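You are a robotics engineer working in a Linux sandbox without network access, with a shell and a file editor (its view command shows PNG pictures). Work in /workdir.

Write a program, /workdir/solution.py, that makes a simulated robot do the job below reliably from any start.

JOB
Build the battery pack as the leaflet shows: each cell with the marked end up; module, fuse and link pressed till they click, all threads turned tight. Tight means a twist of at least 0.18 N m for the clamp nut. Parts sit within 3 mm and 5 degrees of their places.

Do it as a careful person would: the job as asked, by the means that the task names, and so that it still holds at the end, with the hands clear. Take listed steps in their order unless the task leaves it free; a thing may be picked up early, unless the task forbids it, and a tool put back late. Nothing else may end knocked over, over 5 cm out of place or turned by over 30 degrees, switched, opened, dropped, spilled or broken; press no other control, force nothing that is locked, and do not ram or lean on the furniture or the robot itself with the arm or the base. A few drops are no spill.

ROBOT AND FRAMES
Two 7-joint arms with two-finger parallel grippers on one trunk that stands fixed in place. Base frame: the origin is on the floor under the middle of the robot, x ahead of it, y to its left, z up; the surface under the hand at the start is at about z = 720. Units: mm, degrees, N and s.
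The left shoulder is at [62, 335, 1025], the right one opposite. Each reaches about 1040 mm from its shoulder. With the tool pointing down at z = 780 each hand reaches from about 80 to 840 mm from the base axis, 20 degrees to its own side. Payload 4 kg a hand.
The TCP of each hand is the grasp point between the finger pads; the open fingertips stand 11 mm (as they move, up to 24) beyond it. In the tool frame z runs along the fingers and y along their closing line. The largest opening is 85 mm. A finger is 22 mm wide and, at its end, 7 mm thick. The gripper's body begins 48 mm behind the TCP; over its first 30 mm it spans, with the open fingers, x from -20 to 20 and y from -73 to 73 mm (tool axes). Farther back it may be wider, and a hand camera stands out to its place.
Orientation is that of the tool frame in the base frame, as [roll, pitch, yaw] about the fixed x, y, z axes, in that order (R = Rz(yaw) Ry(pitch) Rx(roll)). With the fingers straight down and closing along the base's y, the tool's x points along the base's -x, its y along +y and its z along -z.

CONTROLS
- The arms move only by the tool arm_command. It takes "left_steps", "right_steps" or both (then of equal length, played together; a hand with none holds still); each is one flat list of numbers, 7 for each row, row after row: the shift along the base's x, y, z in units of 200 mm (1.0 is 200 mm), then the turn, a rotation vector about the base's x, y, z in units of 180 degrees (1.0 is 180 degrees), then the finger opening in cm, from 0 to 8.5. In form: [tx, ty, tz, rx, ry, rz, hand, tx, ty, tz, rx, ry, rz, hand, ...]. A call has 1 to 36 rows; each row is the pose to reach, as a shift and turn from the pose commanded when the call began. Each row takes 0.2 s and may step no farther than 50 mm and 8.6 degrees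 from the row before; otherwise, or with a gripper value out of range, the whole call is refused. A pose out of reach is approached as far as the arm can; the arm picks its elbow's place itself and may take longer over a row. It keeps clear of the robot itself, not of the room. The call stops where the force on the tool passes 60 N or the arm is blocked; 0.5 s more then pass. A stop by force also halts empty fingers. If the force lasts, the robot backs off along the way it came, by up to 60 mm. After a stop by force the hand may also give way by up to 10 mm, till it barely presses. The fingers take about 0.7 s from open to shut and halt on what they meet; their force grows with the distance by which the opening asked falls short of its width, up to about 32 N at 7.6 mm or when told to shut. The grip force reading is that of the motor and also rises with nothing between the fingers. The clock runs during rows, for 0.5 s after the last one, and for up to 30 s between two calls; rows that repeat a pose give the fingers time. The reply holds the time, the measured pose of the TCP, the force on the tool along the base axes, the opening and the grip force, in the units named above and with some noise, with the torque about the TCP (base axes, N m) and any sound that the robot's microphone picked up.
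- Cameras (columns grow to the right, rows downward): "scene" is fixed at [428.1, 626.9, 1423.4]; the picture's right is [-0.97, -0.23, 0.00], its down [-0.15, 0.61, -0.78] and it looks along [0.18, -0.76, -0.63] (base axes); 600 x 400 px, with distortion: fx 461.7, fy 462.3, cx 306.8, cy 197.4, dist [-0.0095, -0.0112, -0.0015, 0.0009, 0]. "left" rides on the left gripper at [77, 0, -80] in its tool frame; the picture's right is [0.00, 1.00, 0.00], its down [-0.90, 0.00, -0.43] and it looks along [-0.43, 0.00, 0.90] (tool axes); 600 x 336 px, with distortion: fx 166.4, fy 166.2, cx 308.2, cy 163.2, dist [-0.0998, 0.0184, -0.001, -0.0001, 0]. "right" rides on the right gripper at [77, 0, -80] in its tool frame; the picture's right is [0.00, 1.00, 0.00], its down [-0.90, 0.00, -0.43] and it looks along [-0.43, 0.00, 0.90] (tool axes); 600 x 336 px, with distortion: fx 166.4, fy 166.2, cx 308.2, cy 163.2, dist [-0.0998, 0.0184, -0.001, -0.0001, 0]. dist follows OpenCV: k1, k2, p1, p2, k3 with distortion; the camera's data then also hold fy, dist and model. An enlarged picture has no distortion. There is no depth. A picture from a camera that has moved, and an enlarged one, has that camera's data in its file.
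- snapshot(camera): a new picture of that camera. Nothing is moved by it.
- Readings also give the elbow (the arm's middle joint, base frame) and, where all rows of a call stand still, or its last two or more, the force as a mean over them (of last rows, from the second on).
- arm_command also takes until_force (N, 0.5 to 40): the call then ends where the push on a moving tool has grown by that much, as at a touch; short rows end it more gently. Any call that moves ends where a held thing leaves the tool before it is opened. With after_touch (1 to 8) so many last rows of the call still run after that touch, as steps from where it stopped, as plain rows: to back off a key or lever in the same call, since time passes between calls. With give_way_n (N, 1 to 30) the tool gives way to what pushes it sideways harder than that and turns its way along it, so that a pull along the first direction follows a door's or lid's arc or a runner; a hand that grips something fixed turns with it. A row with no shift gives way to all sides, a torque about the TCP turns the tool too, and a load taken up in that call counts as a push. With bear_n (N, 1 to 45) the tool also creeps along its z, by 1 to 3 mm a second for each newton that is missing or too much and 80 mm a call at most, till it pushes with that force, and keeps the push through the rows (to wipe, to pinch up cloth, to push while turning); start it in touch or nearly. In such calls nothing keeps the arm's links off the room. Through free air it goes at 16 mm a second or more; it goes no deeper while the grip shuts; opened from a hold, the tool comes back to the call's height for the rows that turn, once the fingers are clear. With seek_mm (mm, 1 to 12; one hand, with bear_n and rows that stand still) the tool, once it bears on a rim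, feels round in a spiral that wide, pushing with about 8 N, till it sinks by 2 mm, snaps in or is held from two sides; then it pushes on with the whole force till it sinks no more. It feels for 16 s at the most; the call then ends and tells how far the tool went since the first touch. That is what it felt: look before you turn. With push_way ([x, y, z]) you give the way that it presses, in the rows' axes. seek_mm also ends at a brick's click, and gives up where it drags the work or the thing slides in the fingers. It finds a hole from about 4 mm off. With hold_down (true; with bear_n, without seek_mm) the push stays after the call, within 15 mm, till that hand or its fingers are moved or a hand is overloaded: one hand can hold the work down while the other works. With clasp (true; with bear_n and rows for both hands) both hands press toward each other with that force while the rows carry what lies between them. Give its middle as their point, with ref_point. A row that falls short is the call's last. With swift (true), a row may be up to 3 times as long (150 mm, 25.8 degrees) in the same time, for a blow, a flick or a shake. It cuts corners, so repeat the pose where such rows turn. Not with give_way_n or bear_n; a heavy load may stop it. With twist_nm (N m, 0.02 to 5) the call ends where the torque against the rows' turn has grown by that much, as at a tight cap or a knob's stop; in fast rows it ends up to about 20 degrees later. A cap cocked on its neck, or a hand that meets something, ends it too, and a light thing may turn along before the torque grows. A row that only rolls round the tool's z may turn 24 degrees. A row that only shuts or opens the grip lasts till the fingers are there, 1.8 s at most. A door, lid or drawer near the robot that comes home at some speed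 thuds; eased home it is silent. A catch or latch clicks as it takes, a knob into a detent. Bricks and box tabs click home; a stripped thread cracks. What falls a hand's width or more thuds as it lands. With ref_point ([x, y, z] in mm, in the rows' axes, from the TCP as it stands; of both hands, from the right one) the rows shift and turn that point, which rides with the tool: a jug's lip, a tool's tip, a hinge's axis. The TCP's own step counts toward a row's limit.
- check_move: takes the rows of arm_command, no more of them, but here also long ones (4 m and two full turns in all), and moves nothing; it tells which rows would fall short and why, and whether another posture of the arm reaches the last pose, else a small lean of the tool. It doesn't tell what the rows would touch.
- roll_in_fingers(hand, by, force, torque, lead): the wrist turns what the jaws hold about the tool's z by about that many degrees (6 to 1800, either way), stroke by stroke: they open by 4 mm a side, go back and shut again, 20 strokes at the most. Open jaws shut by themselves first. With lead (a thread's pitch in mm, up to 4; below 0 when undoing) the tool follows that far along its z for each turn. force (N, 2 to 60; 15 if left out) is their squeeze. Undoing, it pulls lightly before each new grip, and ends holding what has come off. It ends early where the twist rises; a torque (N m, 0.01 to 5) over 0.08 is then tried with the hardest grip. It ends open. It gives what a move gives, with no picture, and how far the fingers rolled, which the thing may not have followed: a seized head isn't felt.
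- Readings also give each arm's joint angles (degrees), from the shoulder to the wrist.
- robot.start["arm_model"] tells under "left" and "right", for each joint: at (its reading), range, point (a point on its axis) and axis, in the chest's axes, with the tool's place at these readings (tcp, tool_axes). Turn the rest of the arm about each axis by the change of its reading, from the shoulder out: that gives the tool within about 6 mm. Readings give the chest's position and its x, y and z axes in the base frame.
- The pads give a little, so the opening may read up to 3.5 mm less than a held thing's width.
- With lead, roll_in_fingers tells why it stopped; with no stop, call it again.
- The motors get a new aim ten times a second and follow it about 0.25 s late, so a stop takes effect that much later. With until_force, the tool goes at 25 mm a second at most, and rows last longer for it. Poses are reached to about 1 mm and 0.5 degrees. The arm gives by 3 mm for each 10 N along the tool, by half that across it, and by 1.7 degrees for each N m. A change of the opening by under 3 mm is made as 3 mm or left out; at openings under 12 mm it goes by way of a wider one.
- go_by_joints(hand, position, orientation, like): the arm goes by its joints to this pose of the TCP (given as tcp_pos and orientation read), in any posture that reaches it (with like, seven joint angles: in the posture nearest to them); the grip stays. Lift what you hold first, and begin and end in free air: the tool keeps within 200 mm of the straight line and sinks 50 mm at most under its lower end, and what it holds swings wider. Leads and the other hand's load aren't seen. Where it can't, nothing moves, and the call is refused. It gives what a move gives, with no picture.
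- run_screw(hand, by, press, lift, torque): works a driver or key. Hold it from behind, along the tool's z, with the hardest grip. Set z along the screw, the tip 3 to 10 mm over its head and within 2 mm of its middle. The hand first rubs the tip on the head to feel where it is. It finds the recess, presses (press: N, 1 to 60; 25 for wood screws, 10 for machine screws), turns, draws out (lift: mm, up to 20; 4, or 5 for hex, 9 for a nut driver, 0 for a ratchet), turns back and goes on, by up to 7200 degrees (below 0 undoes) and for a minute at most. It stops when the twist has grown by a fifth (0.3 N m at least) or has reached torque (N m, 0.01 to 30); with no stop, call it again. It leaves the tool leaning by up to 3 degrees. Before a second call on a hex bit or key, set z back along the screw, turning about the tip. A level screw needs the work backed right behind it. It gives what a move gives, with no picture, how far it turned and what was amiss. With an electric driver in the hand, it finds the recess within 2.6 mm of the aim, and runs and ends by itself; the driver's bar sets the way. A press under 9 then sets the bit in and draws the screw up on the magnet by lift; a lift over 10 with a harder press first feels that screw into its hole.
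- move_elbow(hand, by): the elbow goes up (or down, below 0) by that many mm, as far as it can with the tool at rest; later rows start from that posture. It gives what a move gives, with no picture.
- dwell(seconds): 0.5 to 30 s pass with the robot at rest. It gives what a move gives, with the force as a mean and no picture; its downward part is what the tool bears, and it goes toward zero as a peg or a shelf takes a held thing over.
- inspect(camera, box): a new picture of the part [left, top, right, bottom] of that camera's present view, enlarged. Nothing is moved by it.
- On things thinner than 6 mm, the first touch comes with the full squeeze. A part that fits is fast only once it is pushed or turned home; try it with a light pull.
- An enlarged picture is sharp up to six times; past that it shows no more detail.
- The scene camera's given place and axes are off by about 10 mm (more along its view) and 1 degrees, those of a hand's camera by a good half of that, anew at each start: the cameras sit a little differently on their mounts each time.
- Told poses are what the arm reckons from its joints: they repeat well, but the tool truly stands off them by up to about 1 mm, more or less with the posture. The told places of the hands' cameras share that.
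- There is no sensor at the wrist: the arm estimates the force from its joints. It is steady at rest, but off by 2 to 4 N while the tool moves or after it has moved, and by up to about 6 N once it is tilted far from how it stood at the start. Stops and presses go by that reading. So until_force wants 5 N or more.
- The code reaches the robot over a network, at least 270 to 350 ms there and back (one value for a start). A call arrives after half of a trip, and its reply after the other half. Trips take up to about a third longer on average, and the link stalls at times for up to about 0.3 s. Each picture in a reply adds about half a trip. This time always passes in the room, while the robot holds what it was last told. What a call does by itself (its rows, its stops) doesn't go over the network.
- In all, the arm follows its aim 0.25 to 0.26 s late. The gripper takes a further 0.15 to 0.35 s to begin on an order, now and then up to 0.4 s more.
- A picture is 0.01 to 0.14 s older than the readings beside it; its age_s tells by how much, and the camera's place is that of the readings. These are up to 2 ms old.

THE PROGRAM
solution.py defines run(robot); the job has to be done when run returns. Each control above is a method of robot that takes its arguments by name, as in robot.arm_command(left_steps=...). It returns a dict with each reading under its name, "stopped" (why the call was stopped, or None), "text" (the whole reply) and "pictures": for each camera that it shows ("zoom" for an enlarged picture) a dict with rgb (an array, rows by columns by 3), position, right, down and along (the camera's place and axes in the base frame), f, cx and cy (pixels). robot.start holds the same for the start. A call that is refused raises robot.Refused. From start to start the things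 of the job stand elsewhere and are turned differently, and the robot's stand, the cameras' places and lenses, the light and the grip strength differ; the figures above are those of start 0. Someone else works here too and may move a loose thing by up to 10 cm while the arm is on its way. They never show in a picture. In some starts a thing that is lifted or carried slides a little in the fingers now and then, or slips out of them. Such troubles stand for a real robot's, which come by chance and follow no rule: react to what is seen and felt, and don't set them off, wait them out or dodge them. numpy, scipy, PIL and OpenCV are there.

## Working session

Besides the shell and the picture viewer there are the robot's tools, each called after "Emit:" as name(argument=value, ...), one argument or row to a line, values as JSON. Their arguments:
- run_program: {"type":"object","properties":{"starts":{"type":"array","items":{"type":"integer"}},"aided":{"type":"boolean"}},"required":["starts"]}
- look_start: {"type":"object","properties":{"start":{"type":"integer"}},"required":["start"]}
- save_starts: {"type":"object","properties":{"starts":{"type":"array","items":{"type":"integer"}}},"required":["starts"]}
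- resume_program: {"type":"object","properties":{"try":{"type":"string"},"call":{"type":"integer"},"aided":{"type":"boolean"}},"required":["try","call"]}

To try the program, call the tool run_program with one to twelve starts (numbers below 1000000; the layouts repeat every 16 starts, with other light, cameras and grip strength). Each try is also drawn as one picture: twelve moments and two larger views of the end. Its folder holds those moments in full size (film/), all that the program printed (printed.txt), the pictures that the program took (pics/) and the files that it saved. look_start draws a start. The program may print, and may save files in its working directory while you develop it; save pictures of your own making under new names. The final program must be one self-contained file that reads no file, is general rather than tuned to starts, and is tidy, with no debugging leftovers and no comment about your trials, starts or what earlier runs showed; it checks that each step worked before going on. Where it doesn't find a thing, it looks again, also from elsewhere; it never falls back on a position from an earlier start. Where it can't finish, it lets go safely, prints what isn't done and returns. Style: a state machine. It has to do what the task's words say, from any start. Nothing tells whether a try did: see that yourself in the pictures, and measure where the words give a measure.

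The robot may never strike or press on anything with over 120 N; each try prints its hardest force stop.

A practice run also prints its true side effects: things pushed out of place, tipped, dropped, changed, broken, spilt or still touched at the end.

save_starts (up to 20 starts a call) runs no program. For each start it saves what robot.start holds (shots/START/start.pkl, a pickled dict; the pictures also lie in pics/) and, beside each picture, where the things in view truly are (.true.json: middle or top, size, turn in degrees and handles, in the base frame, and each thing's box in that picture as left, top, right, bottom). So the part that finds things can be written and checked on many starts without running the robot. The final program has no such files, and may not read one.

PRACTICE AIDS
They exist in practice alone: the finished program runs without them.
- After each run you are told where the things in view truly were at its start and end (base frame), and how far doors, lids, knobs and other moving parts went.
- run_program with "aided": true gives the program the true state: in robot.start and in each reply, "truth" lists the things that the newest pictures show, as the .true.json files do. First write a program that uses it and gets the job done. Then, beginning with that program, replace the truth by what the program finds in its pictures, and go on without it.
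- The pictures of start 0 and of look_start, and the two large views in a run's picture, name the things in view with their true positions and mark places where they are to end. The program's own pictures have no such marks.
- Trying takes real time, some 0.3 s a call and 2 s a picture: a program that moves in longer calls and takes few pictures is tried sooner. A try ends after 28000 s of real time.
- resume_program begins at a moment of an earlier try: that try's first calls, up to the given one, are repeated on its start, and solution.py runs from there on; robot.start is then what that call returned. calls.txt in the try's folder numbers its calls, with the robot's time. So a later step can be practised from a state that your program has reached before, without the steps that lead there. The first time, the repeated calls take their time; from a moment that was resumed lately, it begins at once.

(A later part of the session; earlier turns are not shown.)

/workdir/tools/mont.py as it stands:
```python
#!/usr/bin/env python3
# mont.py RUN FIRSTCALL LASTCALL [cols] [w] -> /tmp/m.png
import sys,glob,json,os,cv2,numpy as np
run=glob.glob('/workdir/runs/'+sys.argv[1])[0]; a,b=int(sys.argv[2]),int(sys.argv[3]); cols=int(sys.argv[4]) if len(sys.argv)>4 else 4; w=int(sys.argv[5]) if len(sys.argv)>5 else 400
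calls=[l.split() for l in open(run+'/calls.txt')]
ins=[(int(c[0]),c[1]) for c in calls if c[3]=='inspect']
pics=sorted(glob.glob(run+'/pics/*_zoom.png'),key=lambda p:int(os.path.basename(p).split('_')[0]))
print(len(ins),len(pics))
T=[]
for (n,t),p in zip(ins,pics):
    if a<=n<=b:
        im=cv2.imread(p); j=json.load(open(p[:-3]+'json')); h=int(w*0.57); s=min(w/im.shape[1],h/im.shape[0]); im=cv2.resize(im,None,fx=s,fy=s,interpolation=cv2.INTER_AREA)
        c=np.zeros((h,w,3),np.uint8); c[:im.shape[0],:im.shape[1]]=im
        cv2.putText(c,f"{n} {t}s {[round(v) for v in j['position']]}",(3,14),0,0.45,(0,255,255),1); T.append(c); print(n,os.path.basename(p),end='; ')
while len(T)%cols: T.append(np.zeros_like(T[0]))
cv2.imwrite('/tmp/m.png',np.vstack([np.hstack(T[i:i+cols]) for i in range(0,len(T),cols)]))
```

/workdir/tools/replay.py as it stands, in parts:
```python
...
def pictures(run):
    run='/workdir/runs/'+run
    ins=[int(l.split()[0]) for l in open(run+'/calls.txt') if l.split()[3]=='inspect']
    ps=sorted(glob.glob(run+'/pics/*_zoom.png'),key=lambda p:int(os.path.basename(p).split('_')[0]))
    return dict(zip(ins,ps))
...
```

View /workdir/runs/061_start820/film.png

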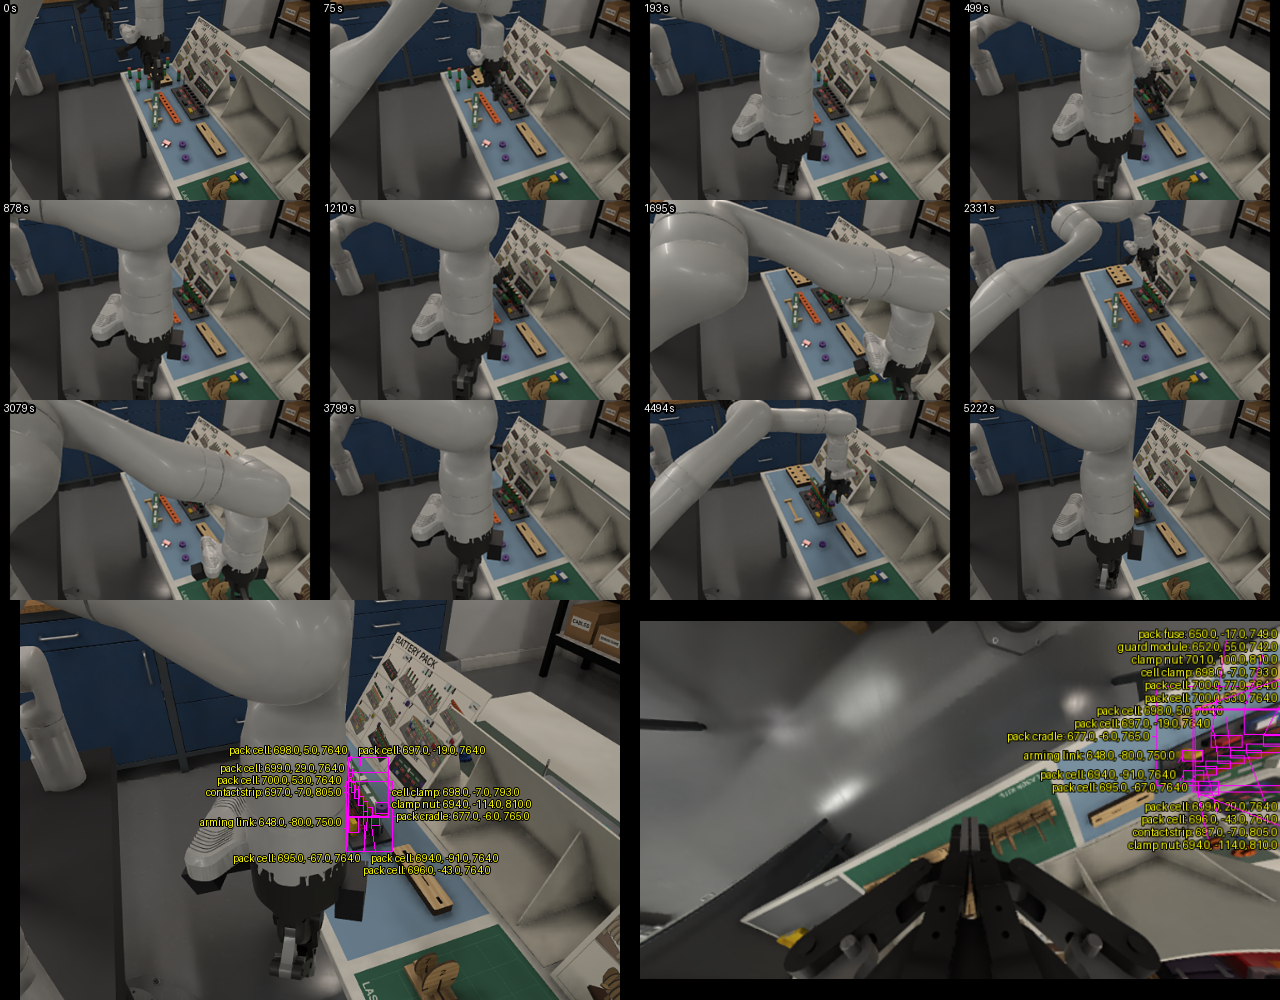

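```bash
cd /workdir; awk '$2>3350 && $2<4250 && $4=="inspect"{printf "%s:%s ",$1,$2}' runs/061_start820/calls.txt; echo; a=$(awk '$2>3600{print $1;exit}' runs/061_start820/calls.txt); b=$(awk '$2>4150{print $1;exit}' runs/061_start820/calls.txt); python3 tools/mont.py 061_start820 $a $b 6 320 | tail -1 | cut -c1-1500; cp /tmp/m.png /tmp/m820.png; python3 tools/mont.py 061_start818 615 641 2 700; cp /tmp/m.png /tmp/m818.png; grep -n "def press" -A28 src/d_hand.py; grep -n "clicked" src/d_hand.py
```

```text
1656:3350.4 1661:3357.9 1664:3361.9 1667:3365.2 1670:3368.4 1673:3373.4 1676:3378.9 1679:3382.8 1682:3386.7 1685:3390.9 1688:3396.3 1693:3435.7 1696:3442.8 1710:3481.6 1713:3485.8 1716:3489.1 1719:3492.6 1722:3495.6 1725:3500.2 1728:3505.6 1731:3509.4 1734:3513.2 1737:3517.2 1740:3522.6 1745:3529.8 1748:3533.8 1751:3537.0 1754:3540.4 1757:3545.1 1760:3550.6 1763:3554.3 1766:3558.2 1769:3562.3 1772:3567.8 1777:3607.0 1780:3613.9 1796:3665.2 1799:3669.3 1802:3672.6 1805:3676.1 1808:3679.3 1811:3683.9 1814:3689.4 1817:3693.3 1820:3697.2 1823:3701.2 1826:3706.6 1831:3715.1 1834:3719.4 1837:3722.7 1840:3725.8 1843:3730.5 1846:3735.9 1849:3739.8 1852:3743.7 1855:3747.8 1858:3753.3 1863:3792.7 1866:3799.6 1882:3851.4 1885:3855.5 1888:3858.8 1891:3862.2 1894:3865.2 1897:3869.8 1900:3875.3 1903:3879.2 1906:3883.1 1909:3887.3 1912:3892.9 1917:3901.4 1920:3905.4 1923:3908.6 1926:3911.8 1929:3916.4 1932:3921.8 1935:3925.7 1938:3929.5 1941:3933.6 1944:3939.1 1949:3978.4 1952:3985.3 1957:4005.2 1964:4019.2 1971:4035.5 1978:4049.6 1979:4050.2 1989:4069.2 1992:4075.0 1995:4082.0 1998:4089.3 2001:4096.2 2006:4108.6 2013:4125.9 2020:4141.6 2027:4153.3 2028:4154.2 2038:4171.7 2041:4181.1 2048:4197.4 2049:4198.2 2059:4214.3 2064:4224.5 2067:4231.6 2070:4238.4 2073:4245.4 
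1777 1852_zoom.png; 1780 1856_zoom.png; 1796 1872_zoom.png; 1799 1875_zoom.png; 1802 1878_zoom.png; 1805 1881_zoom.png; 1808 1884_zoom.png; 1811 1887_zoom.png; 1814 1890_zoom.png; 1817 1893_zoom.png; 1820 1896_zoom.png; 1823 1899_zoom.png; 1826 1902_zoom.png; 1831 1907_zoom.png; 1834 1910_zoom.png; 1837 1913_zoom.png; 1840 1916_zoom.png; 1843 1919_zoom.png; 1846 1922_zoom.png; 1849 1925_zoom.png; 1852 1928_zoom.png; 1855 1931_zoom.png; 1858 1934_zoom.png; 1863 1939_zoom.png; 1866 1943_zoom.png; 1882 1959_zoom.png; 1885 1962_zoom.png; 1888 1965_zoom.png; 1891 1968_zoom.png; 1894 1971_zoom.png; 1897 1974_zoom.png; 1900 1977_zoom.png; 1903 1980_zoom.png; 1906 1983_zoom.png; 1909 1986_zoom.png; 1912 1989_zoom.png; 1917 1994_zoom.png; 1920 1997_zoom.png; 1923 2000_zoom.png; 1926 2003_zoom.png; 1929 2006_zoom.png; 1932 2009_zoom.png; 1935 2012_zoom.png; 1938 2015_zoom.png; 1941 2018_zoom.png; 1944 2021_zoom.png; 1949 2026_zoom.png; 1952 2029_zoom.png; 1957 2035_zoom.png; 1964 2042_zoom.png; 1971 2049_zoom.png; 1978 2056_zoom.png; 1979 2057_zoom.png; 1989 2067_zoom.png; 1992 2070_zoom.png; 1995 2073_zoom.png; 1998 2076_zoom.png; 2001 2079_zoom.png; 2006 2084_zoom.png; 2013 2091_zoom.png; 2020 2098_zoom.png; 
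132 132
618 677_zoom.png; 625 685_zoom.png; 626 686_zoom.png; 639 699_zoom.png; 177:    def press(self, forces, goal, foot):
178-        """Pushes with one force after the other till there is a click.
179-
180-        The wrist gives under the load; it is turned back about the foot to the orientation of the goal.
181-        """
182-        for force in forces:
183-            if not self.clicked:
184-                turn = np.clip(step_between(self.pose, goal) * [0, 0, 0, 1, 1, 0], -2, 2)
185-                self.bear(force, [stepped(foot, turn) @ inv(foot) @ self.aim] * 12)
186-        self.ease()
187-
188-    def wait(self, seconds):
189-        self.reply = self.call("dwell", seconds=seconds)
190-
191-    def set_opening(self, opening):
192-        self.opening = float(np.clip(opening, 0, 85))
193-        self.follow([self.aim])
194-
195-    def routes(self, goal, floor, load):
196-        """Paths to the goal on which gripper and load cross above the floor, the easiest first."""
197-        points = np.vstack([box_corners(gripper_boxes(max(self.opening, self.width))), load])
198-        tilt, twist = swing_and_twist(self.aim)
199-        last_tilt, last_twist = swing_and_twist(goal)
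200-        turn = (last_twist - twist + 180) % 360 - 180
201-        step, found = goal[:3, 3] - self.aim[:3, 3], []
202-        for turn in (turn, turn - np.copysign(360, turn)):
203-            count = int(np.ceil(max(norm(step) / 40, np.hypot(turn, norm(last_tilt - tilt)) / 7.5, 1)))
204-            path = [self.aim]
205-            for share in np.linspace(0, 1, count + 1):
30:        self.clicked = False
36:        self.clicked |= bool(re.search("heard:.*(click|snap)", reply["text"]))
183:            if not self.clicked:
```

View /tmp/m820.png

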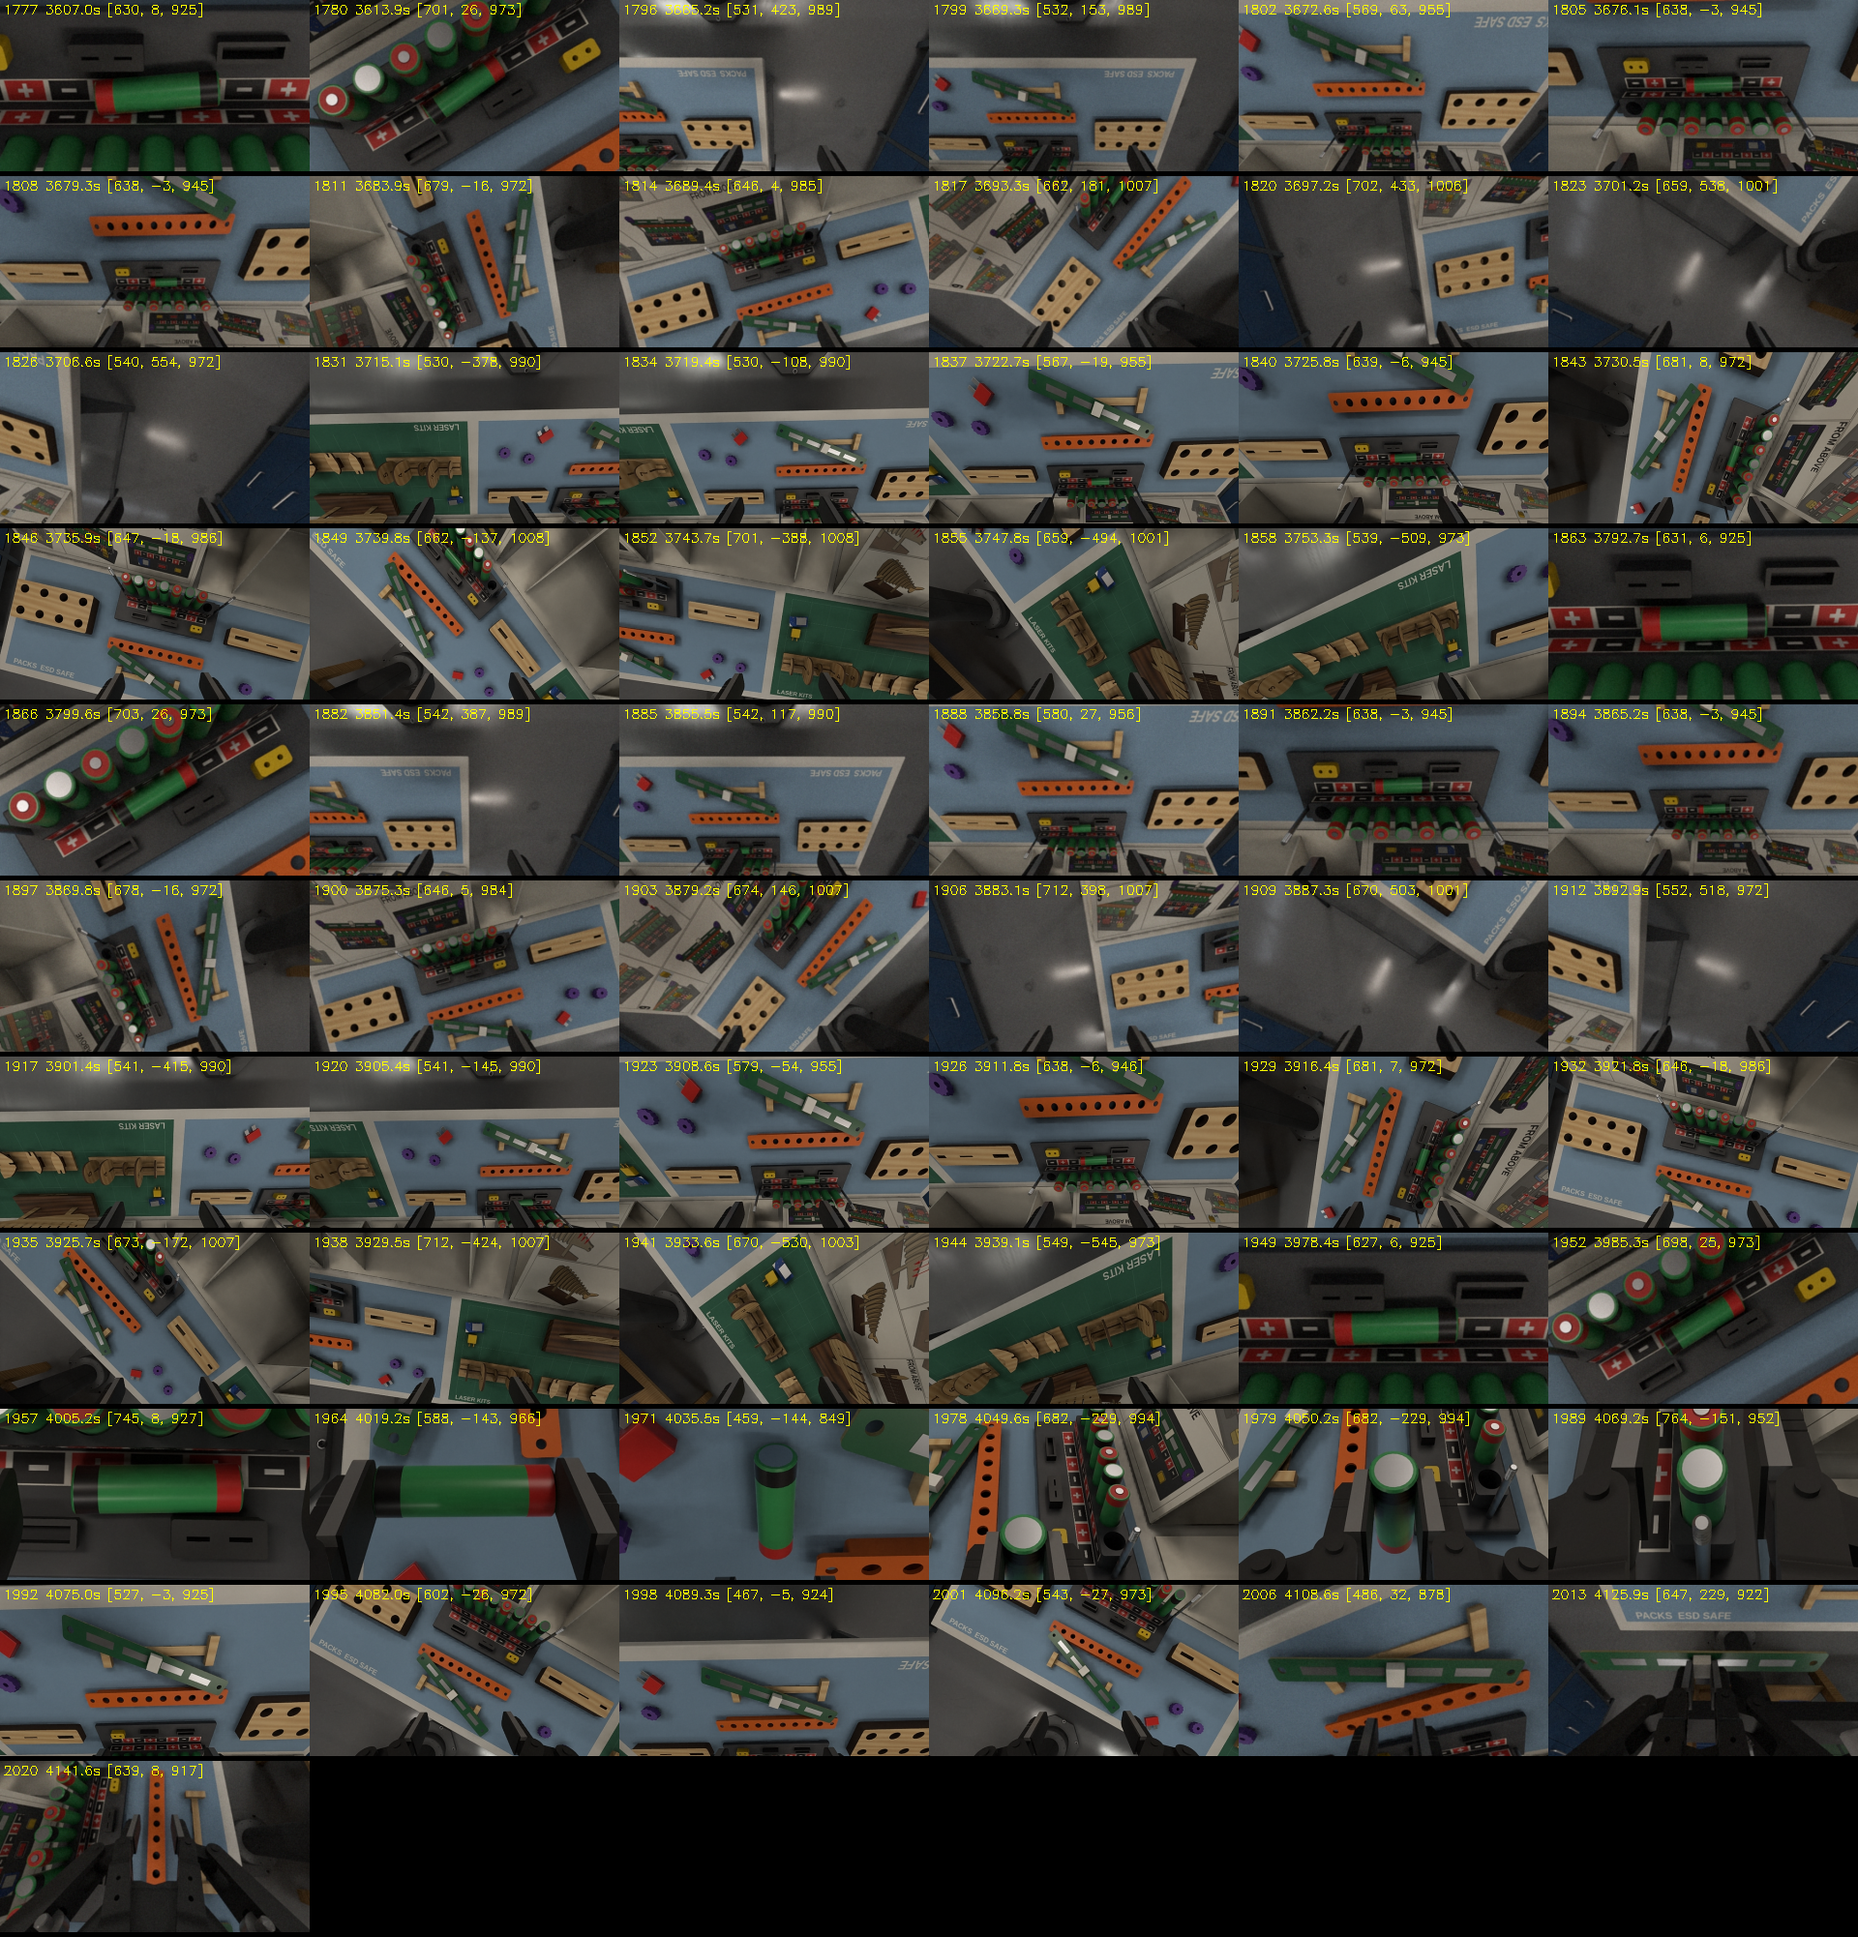

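View /tmp/m818.png

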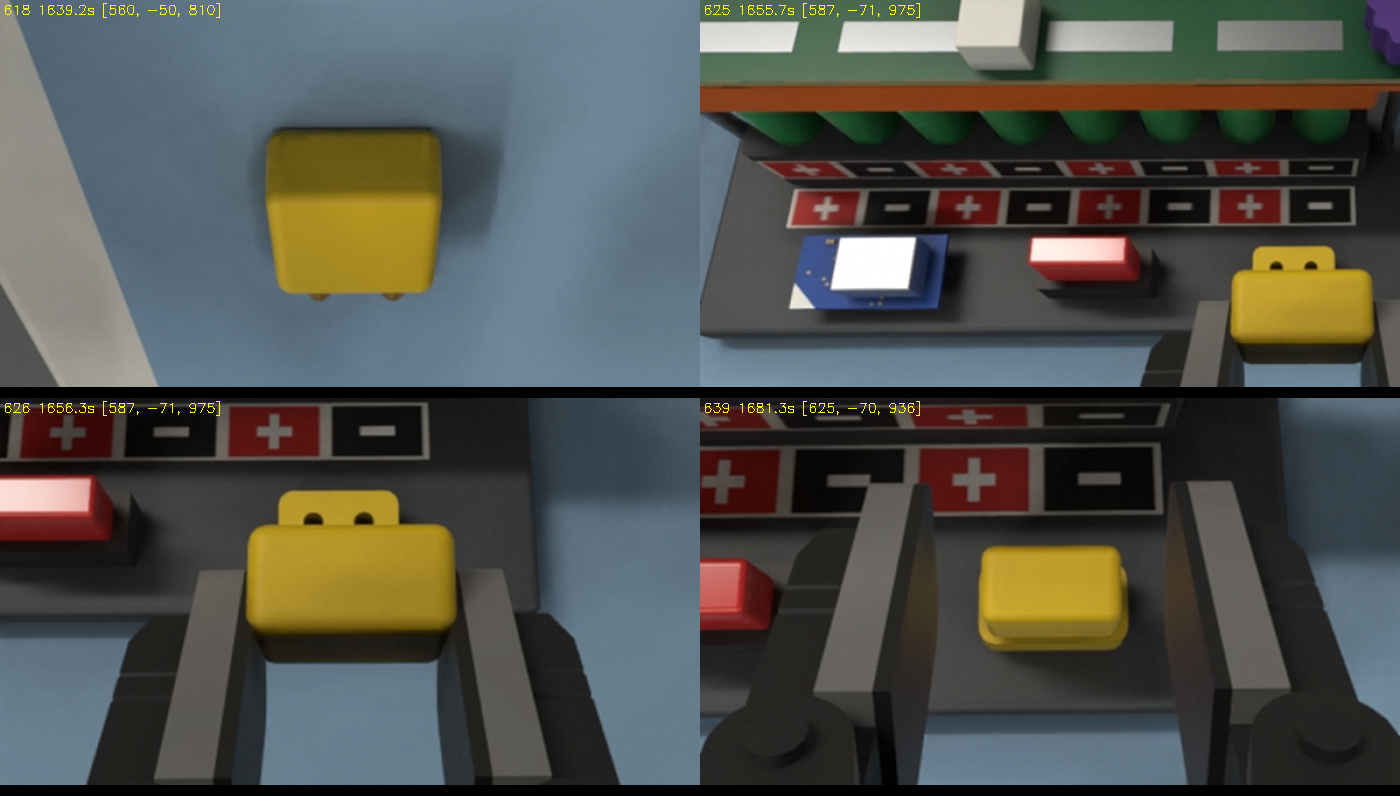

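```bash
cd /workdir; cat > /tmp/pol.py <<'EOF'
import glob,os,cv2,json,numpy as np
T=[]
for run in sorted(glob.glob('/workdir/runs/06[01]_start*')):
    calls=[l.split() for l in open(run+'/calls.txt')]
    ins=[int(c[0]) for c in calls if c[3]=='inspect']
    pics=sorted(glob.glob(run+'/pics/*_zoom.png'),key=lambda p:int(os.path.basename(p).split('_')[0]))
    best=None
    for i in range(30,len(ins)-1):
        if ins[i+1]==ins[i]+1:
            im=cv2.imread(pics[i+1]); h=cv2.cvtColor(im,cv2.COLOR_BGR2HSV)
            H,W=h.shape[:2]; c=h[:, int(W*.25):int(W*.75)]
            o=((c[...,0]>5)&(c[...,0]<15)&(c[...,1]>165)&(c[...,2]>70)).mean()
            if best is None or o>best[0]: best=(o,i)
    i=best[1]; print(run[-3:],len(ins),len(pics),round(best[0],3),ins[i])
    for p in pics[i:i+2]:
        im=cv2.imread(p); w,hh=470,270; s=min(w/im.shape[1],hh/im.shape[0]); im=cv2.resize(im,None,fx=s,fy=s,interpolation=cv2.INTER_AREA)
        c=np.zeros((hh,w,3),np.uint8); c[:im.shape[0],:im.shape[1]]=im
        cv2.putText(c,run[-3:],(3,18),0,0.7,(0,255,255),2); T.append(c)
cv2.imwrite('/tmp/pol.png',np.vstack([np.hstack(T[i:i+4]) for i in range(0,len(T),4)]))
EOF
timeout 200 python3 /tmp/pol.py; grep -nE "open\(|pickle|imwrite|truth|np\.load|np\.save|start [0-9]|TODO|debug" solution.py; grep -n "print(" solution.py; grep -nE "^(import|from) " solution.py
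```

```text
812 153 153 0.102 124
813 130 130 0.23 315
814 130 130 0.227 313
815 152 152 0.114 452
816 160 160 0.171 317
817 132 132 0.128 374
818 132 132 0.251 318
819 150 150 0.1 166
820 598 598 0.123 2048
821 190 190 0.11 141
822 154 154 0.227 314
823 180 180 0.118 99
1780:                print(f"Setback in {state.__name__}: {trouble}")
1786:        print("Not done: " + ", ".join(undone) if undone else "The battery pack is built.")
6:import itertools
7:import re
8:from collections import Counter
9:from dataclasses import dataclass, field, replace
10:from functools import cached_property
12:import cv2
13:import numpy as np
14:from numpy.linalg import inv, norm
15:from scipy.optimize import least_squares
16:from scipy.spatial import cKDTree
17:from scipy.spatial.transform import Rotation
```

View /tmp/pol.png

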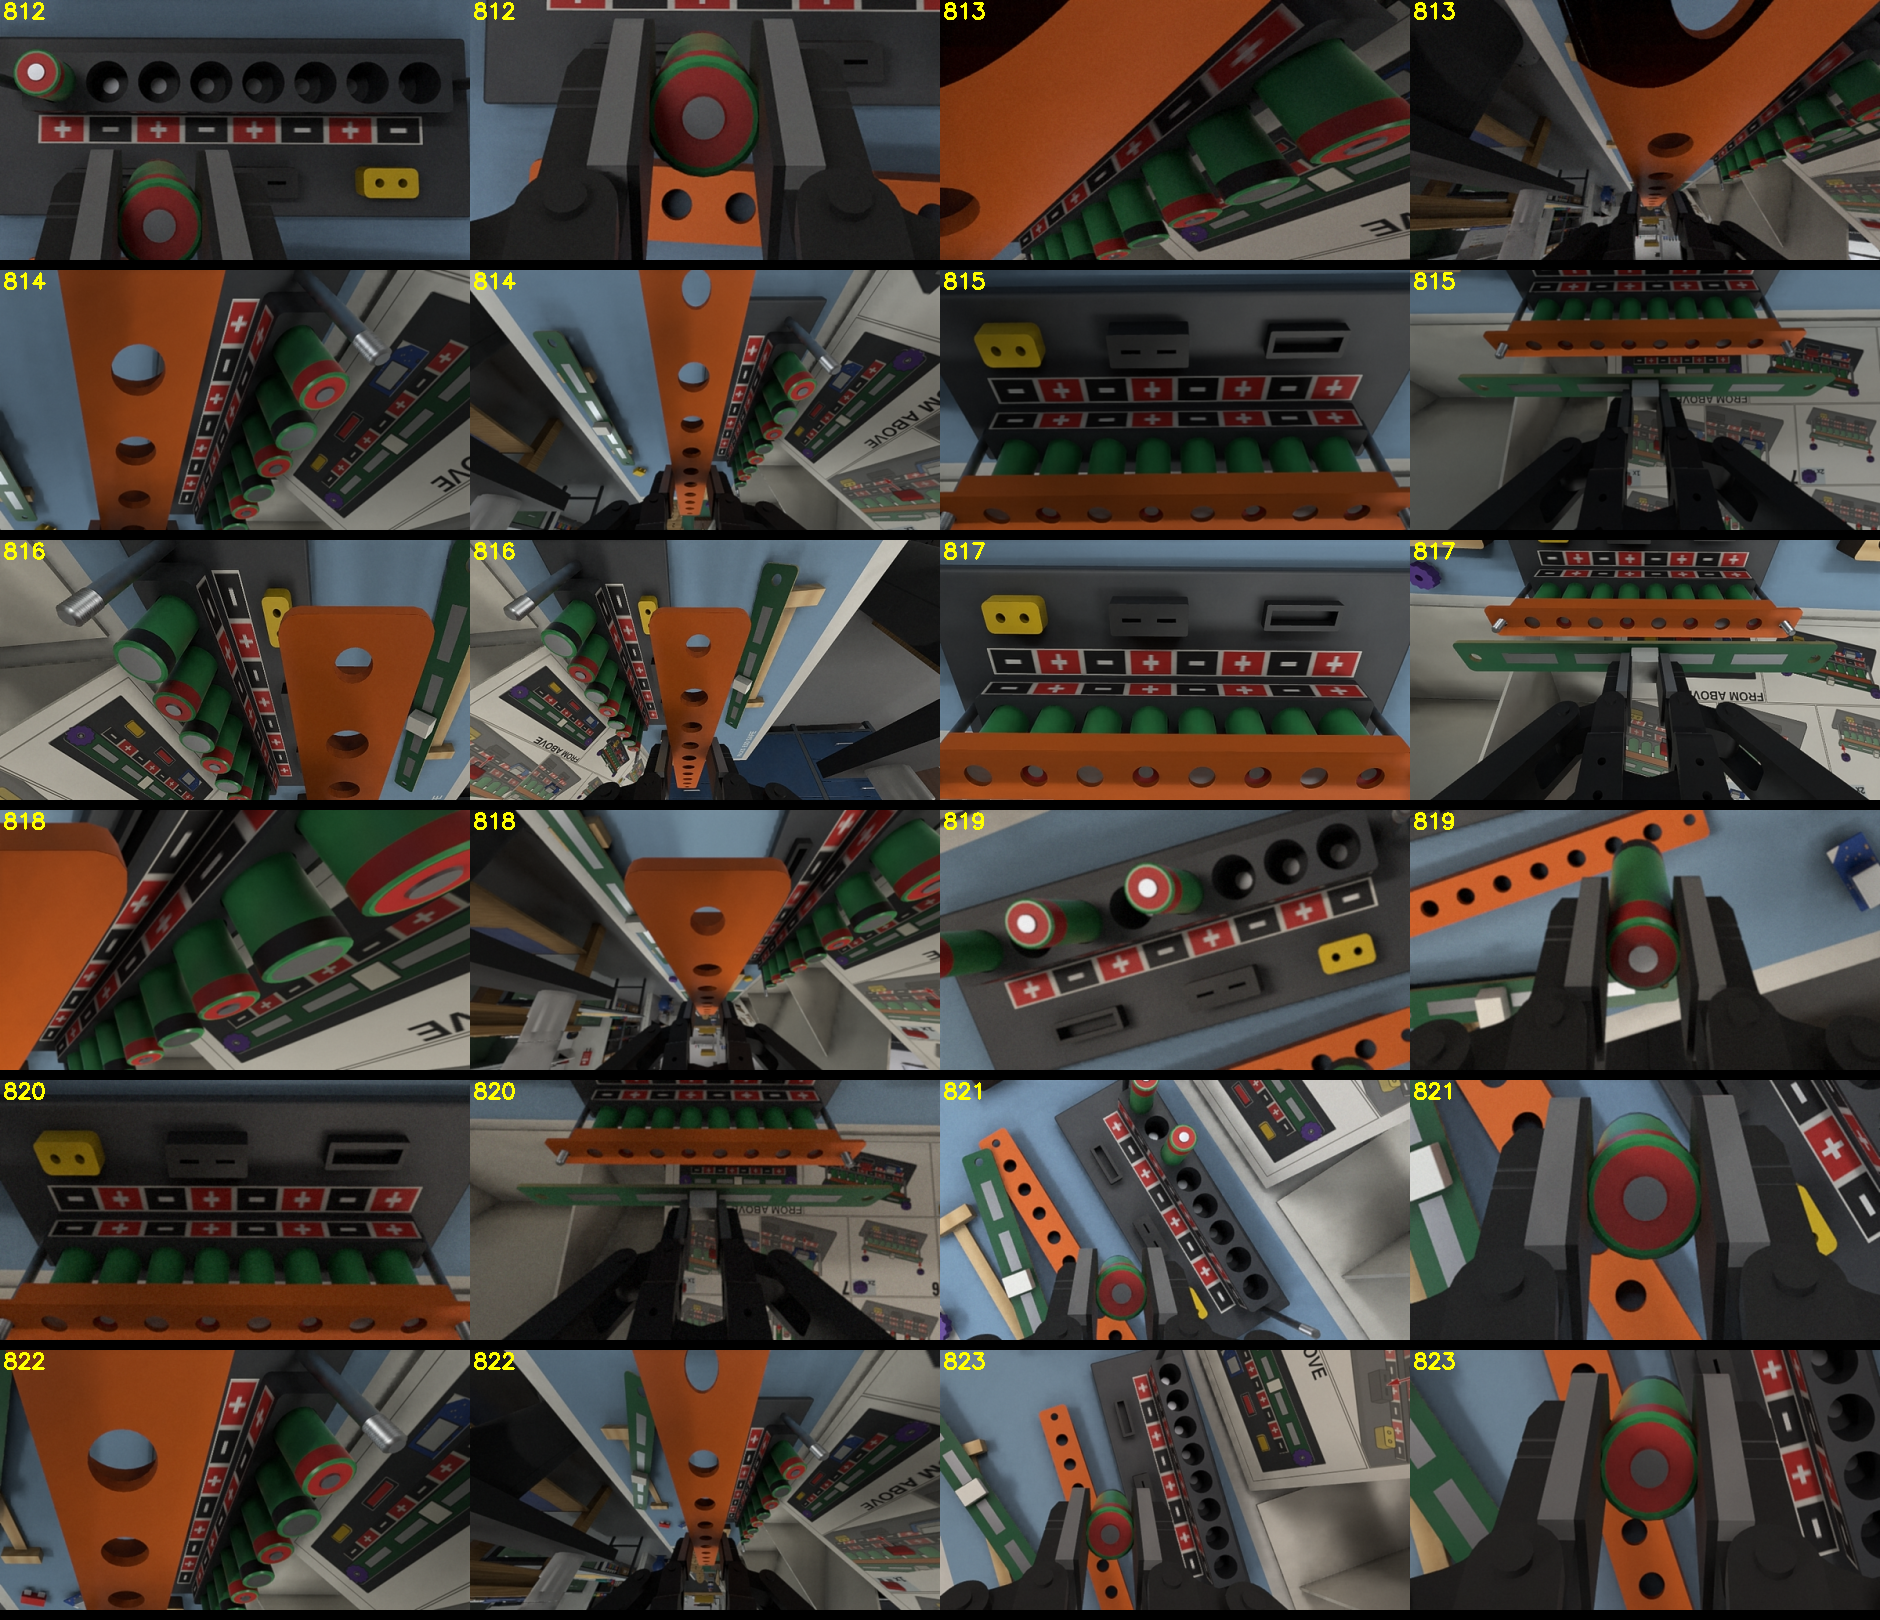

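```bash
cd /workdir; cat > /tmp/pol.py <<'EOF'
import glob,os,cv2,json,numpy as np
T=[]
for run in sorted(glob.glob('/workdir/runs/06[01]_start*')):
    calls=[l.split() for l in open(run+'/calls.txt')]
    ins=[int(c[0]) for c in calls if c[3]=='inspect']
    pics=sorted(glob.glob(run+'/pics/*_zoom.png'),key=lambda p:int(os.path.basename(p).split('_')[0]))
    pairs=[i for i in range(30,len(ins)-1) if ins[i+1]==ins[i]+1 and ins[i]>85]
    def cell(i):
        im=cv2.imread(pics[i+1]); h=cv2.cvtColor(im,cv2.COLOR_BGR2HSV); H,W=h.shape[:2]; c=h[int(H*.2):int(H*.8),int(W*.42):int(W*.58)]
        return ((c[...,0]>50)&(c[...,0]<80)&(c[...,1]>90)).mean()
    k={'823':8}.get(run[-3:],7)
    print(run[-3:],len(pairs),[ins[i] for i in pairs])
    for i in (pairs[k],pairs[k+2]):
        im=cv2.imread(pics[i]); w,hh=470,270; s=min(w/im.shape[1],hh/im.shape[0]); im=cv2.resize(im,None,fx=s,fy=s,interpolation=cv2.INTER_AREA)
        im=cv2.convertScaleAbs(im,alpha=1.35)
        c=np.zeros((hh,w,3),np.uint8); c[:im.shape[0],:im.shape[1]]=im
        cv2.putText(c,f"{run[-3:]} {ins[i]}",(3,18),0,0.6,(0,255,255),2); T.append(c)
cv2.imwrite('/tmp/pol.png',np.vstack([np.hstack(T[i:i+4]) for i in range(0,len(T),4)]))
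EOF
timeout 200 python3 /tmp/pol.py
```

```text
812 15 [100, 124, 145, 166, 187, 208, 245, 283, 311, 338, 404, 444, 533, 560, 683]
813 15 [102, 123, 144, 165, 186, 207, 246, 286, 315, 345, 449, 476, 550, 591, 617]
814 15 [101, 122, 143, 164, 185, 206, 242, 283, 313, 345, 380, 420, 500, 545, 593]
815 15 [99, 122, 143, 164, 185, 207, 244, 283, 338, 452, 522, 549, 623, 649, 691]
816 15 [100, 124, 145, 168, 189, 210, 248, 289, 317, 345, 410, 450, 614, 662, 711]
817 15 [99, 123, 144, 167, 190, 211, 248, 288, 353, 374, 439, 478, 552, 580, 618]
818 15 [102, 123, 144, 165, 186, 209, 249, 287, 318, 346, 413, 452, 529, 569, 625]
819 15 [99, 122, 145, 166, 187, 291, 331, 371, 399, 426, 491, 531, 608, 632, 675]
820 15 [99, 214, 238, 259, 280, 301, 339, 1978, 2027, 2048, 2116, 2156, 2230, 2268, 2310]
821 16 [99, 120, 141, 162, 183, 204, 243, 283, 393, 444, 465, 530, 570, 644, 773, 834]
822 15 [102, 123, 144, 165, 186, 207, 245, 284, 314, 342, 427, 466, 540, 568, 682]
823 17 [99, 122, 144, 165, 186, 283, 304, 343, 382, 409, 438, 543, 610, 649, 724, 752, 792]
```

View /tmp/pol.png

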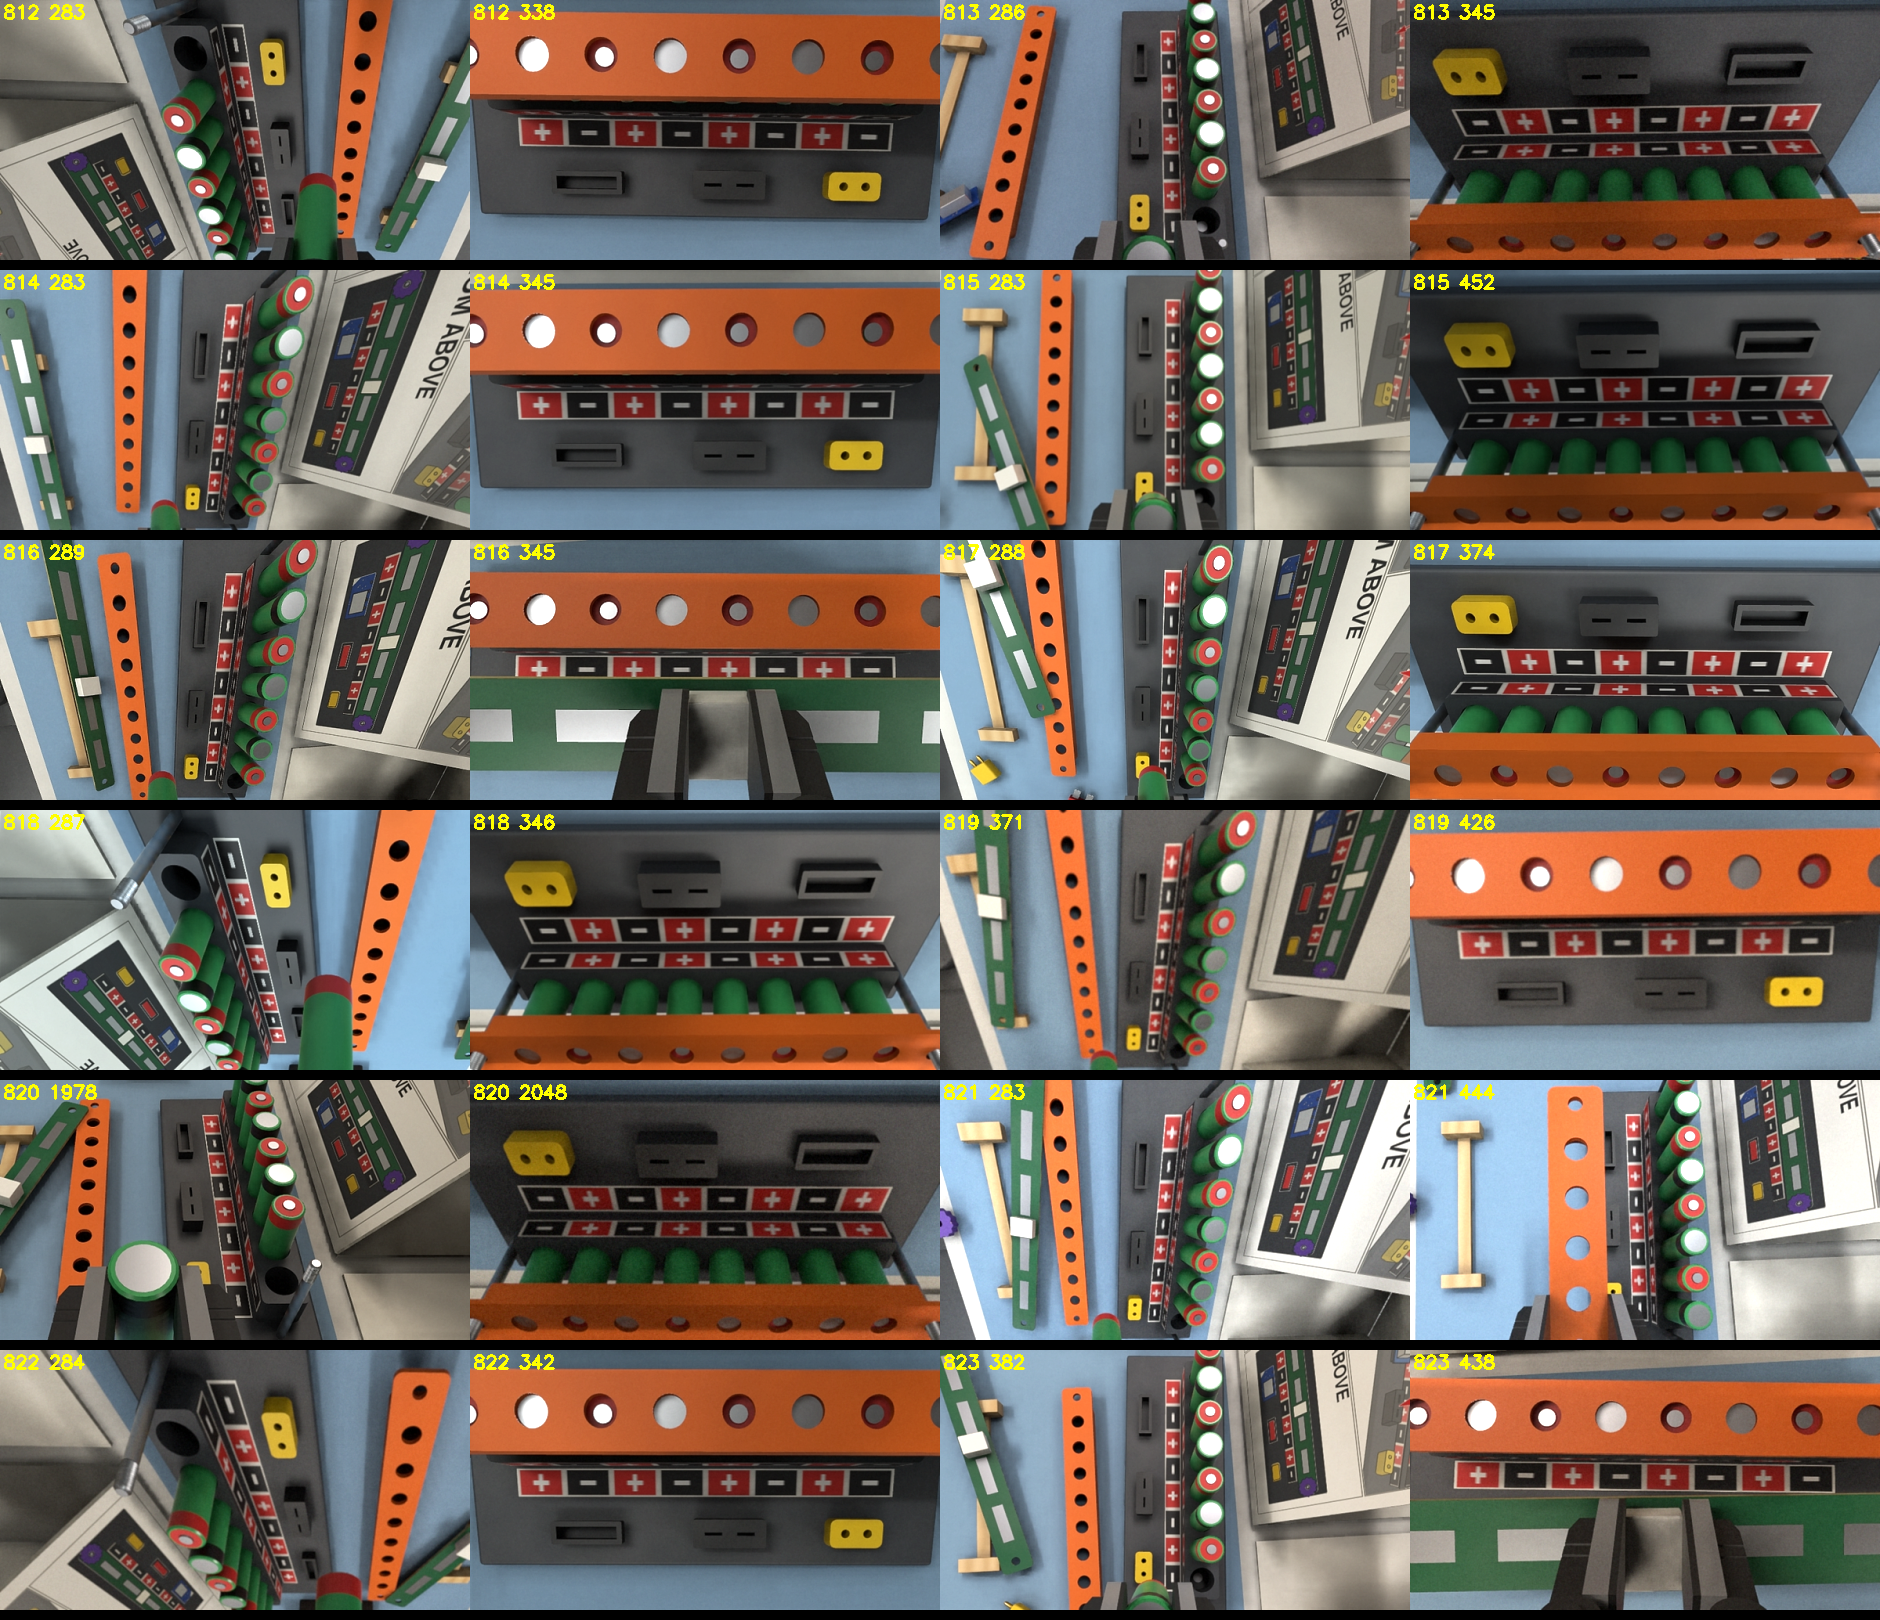

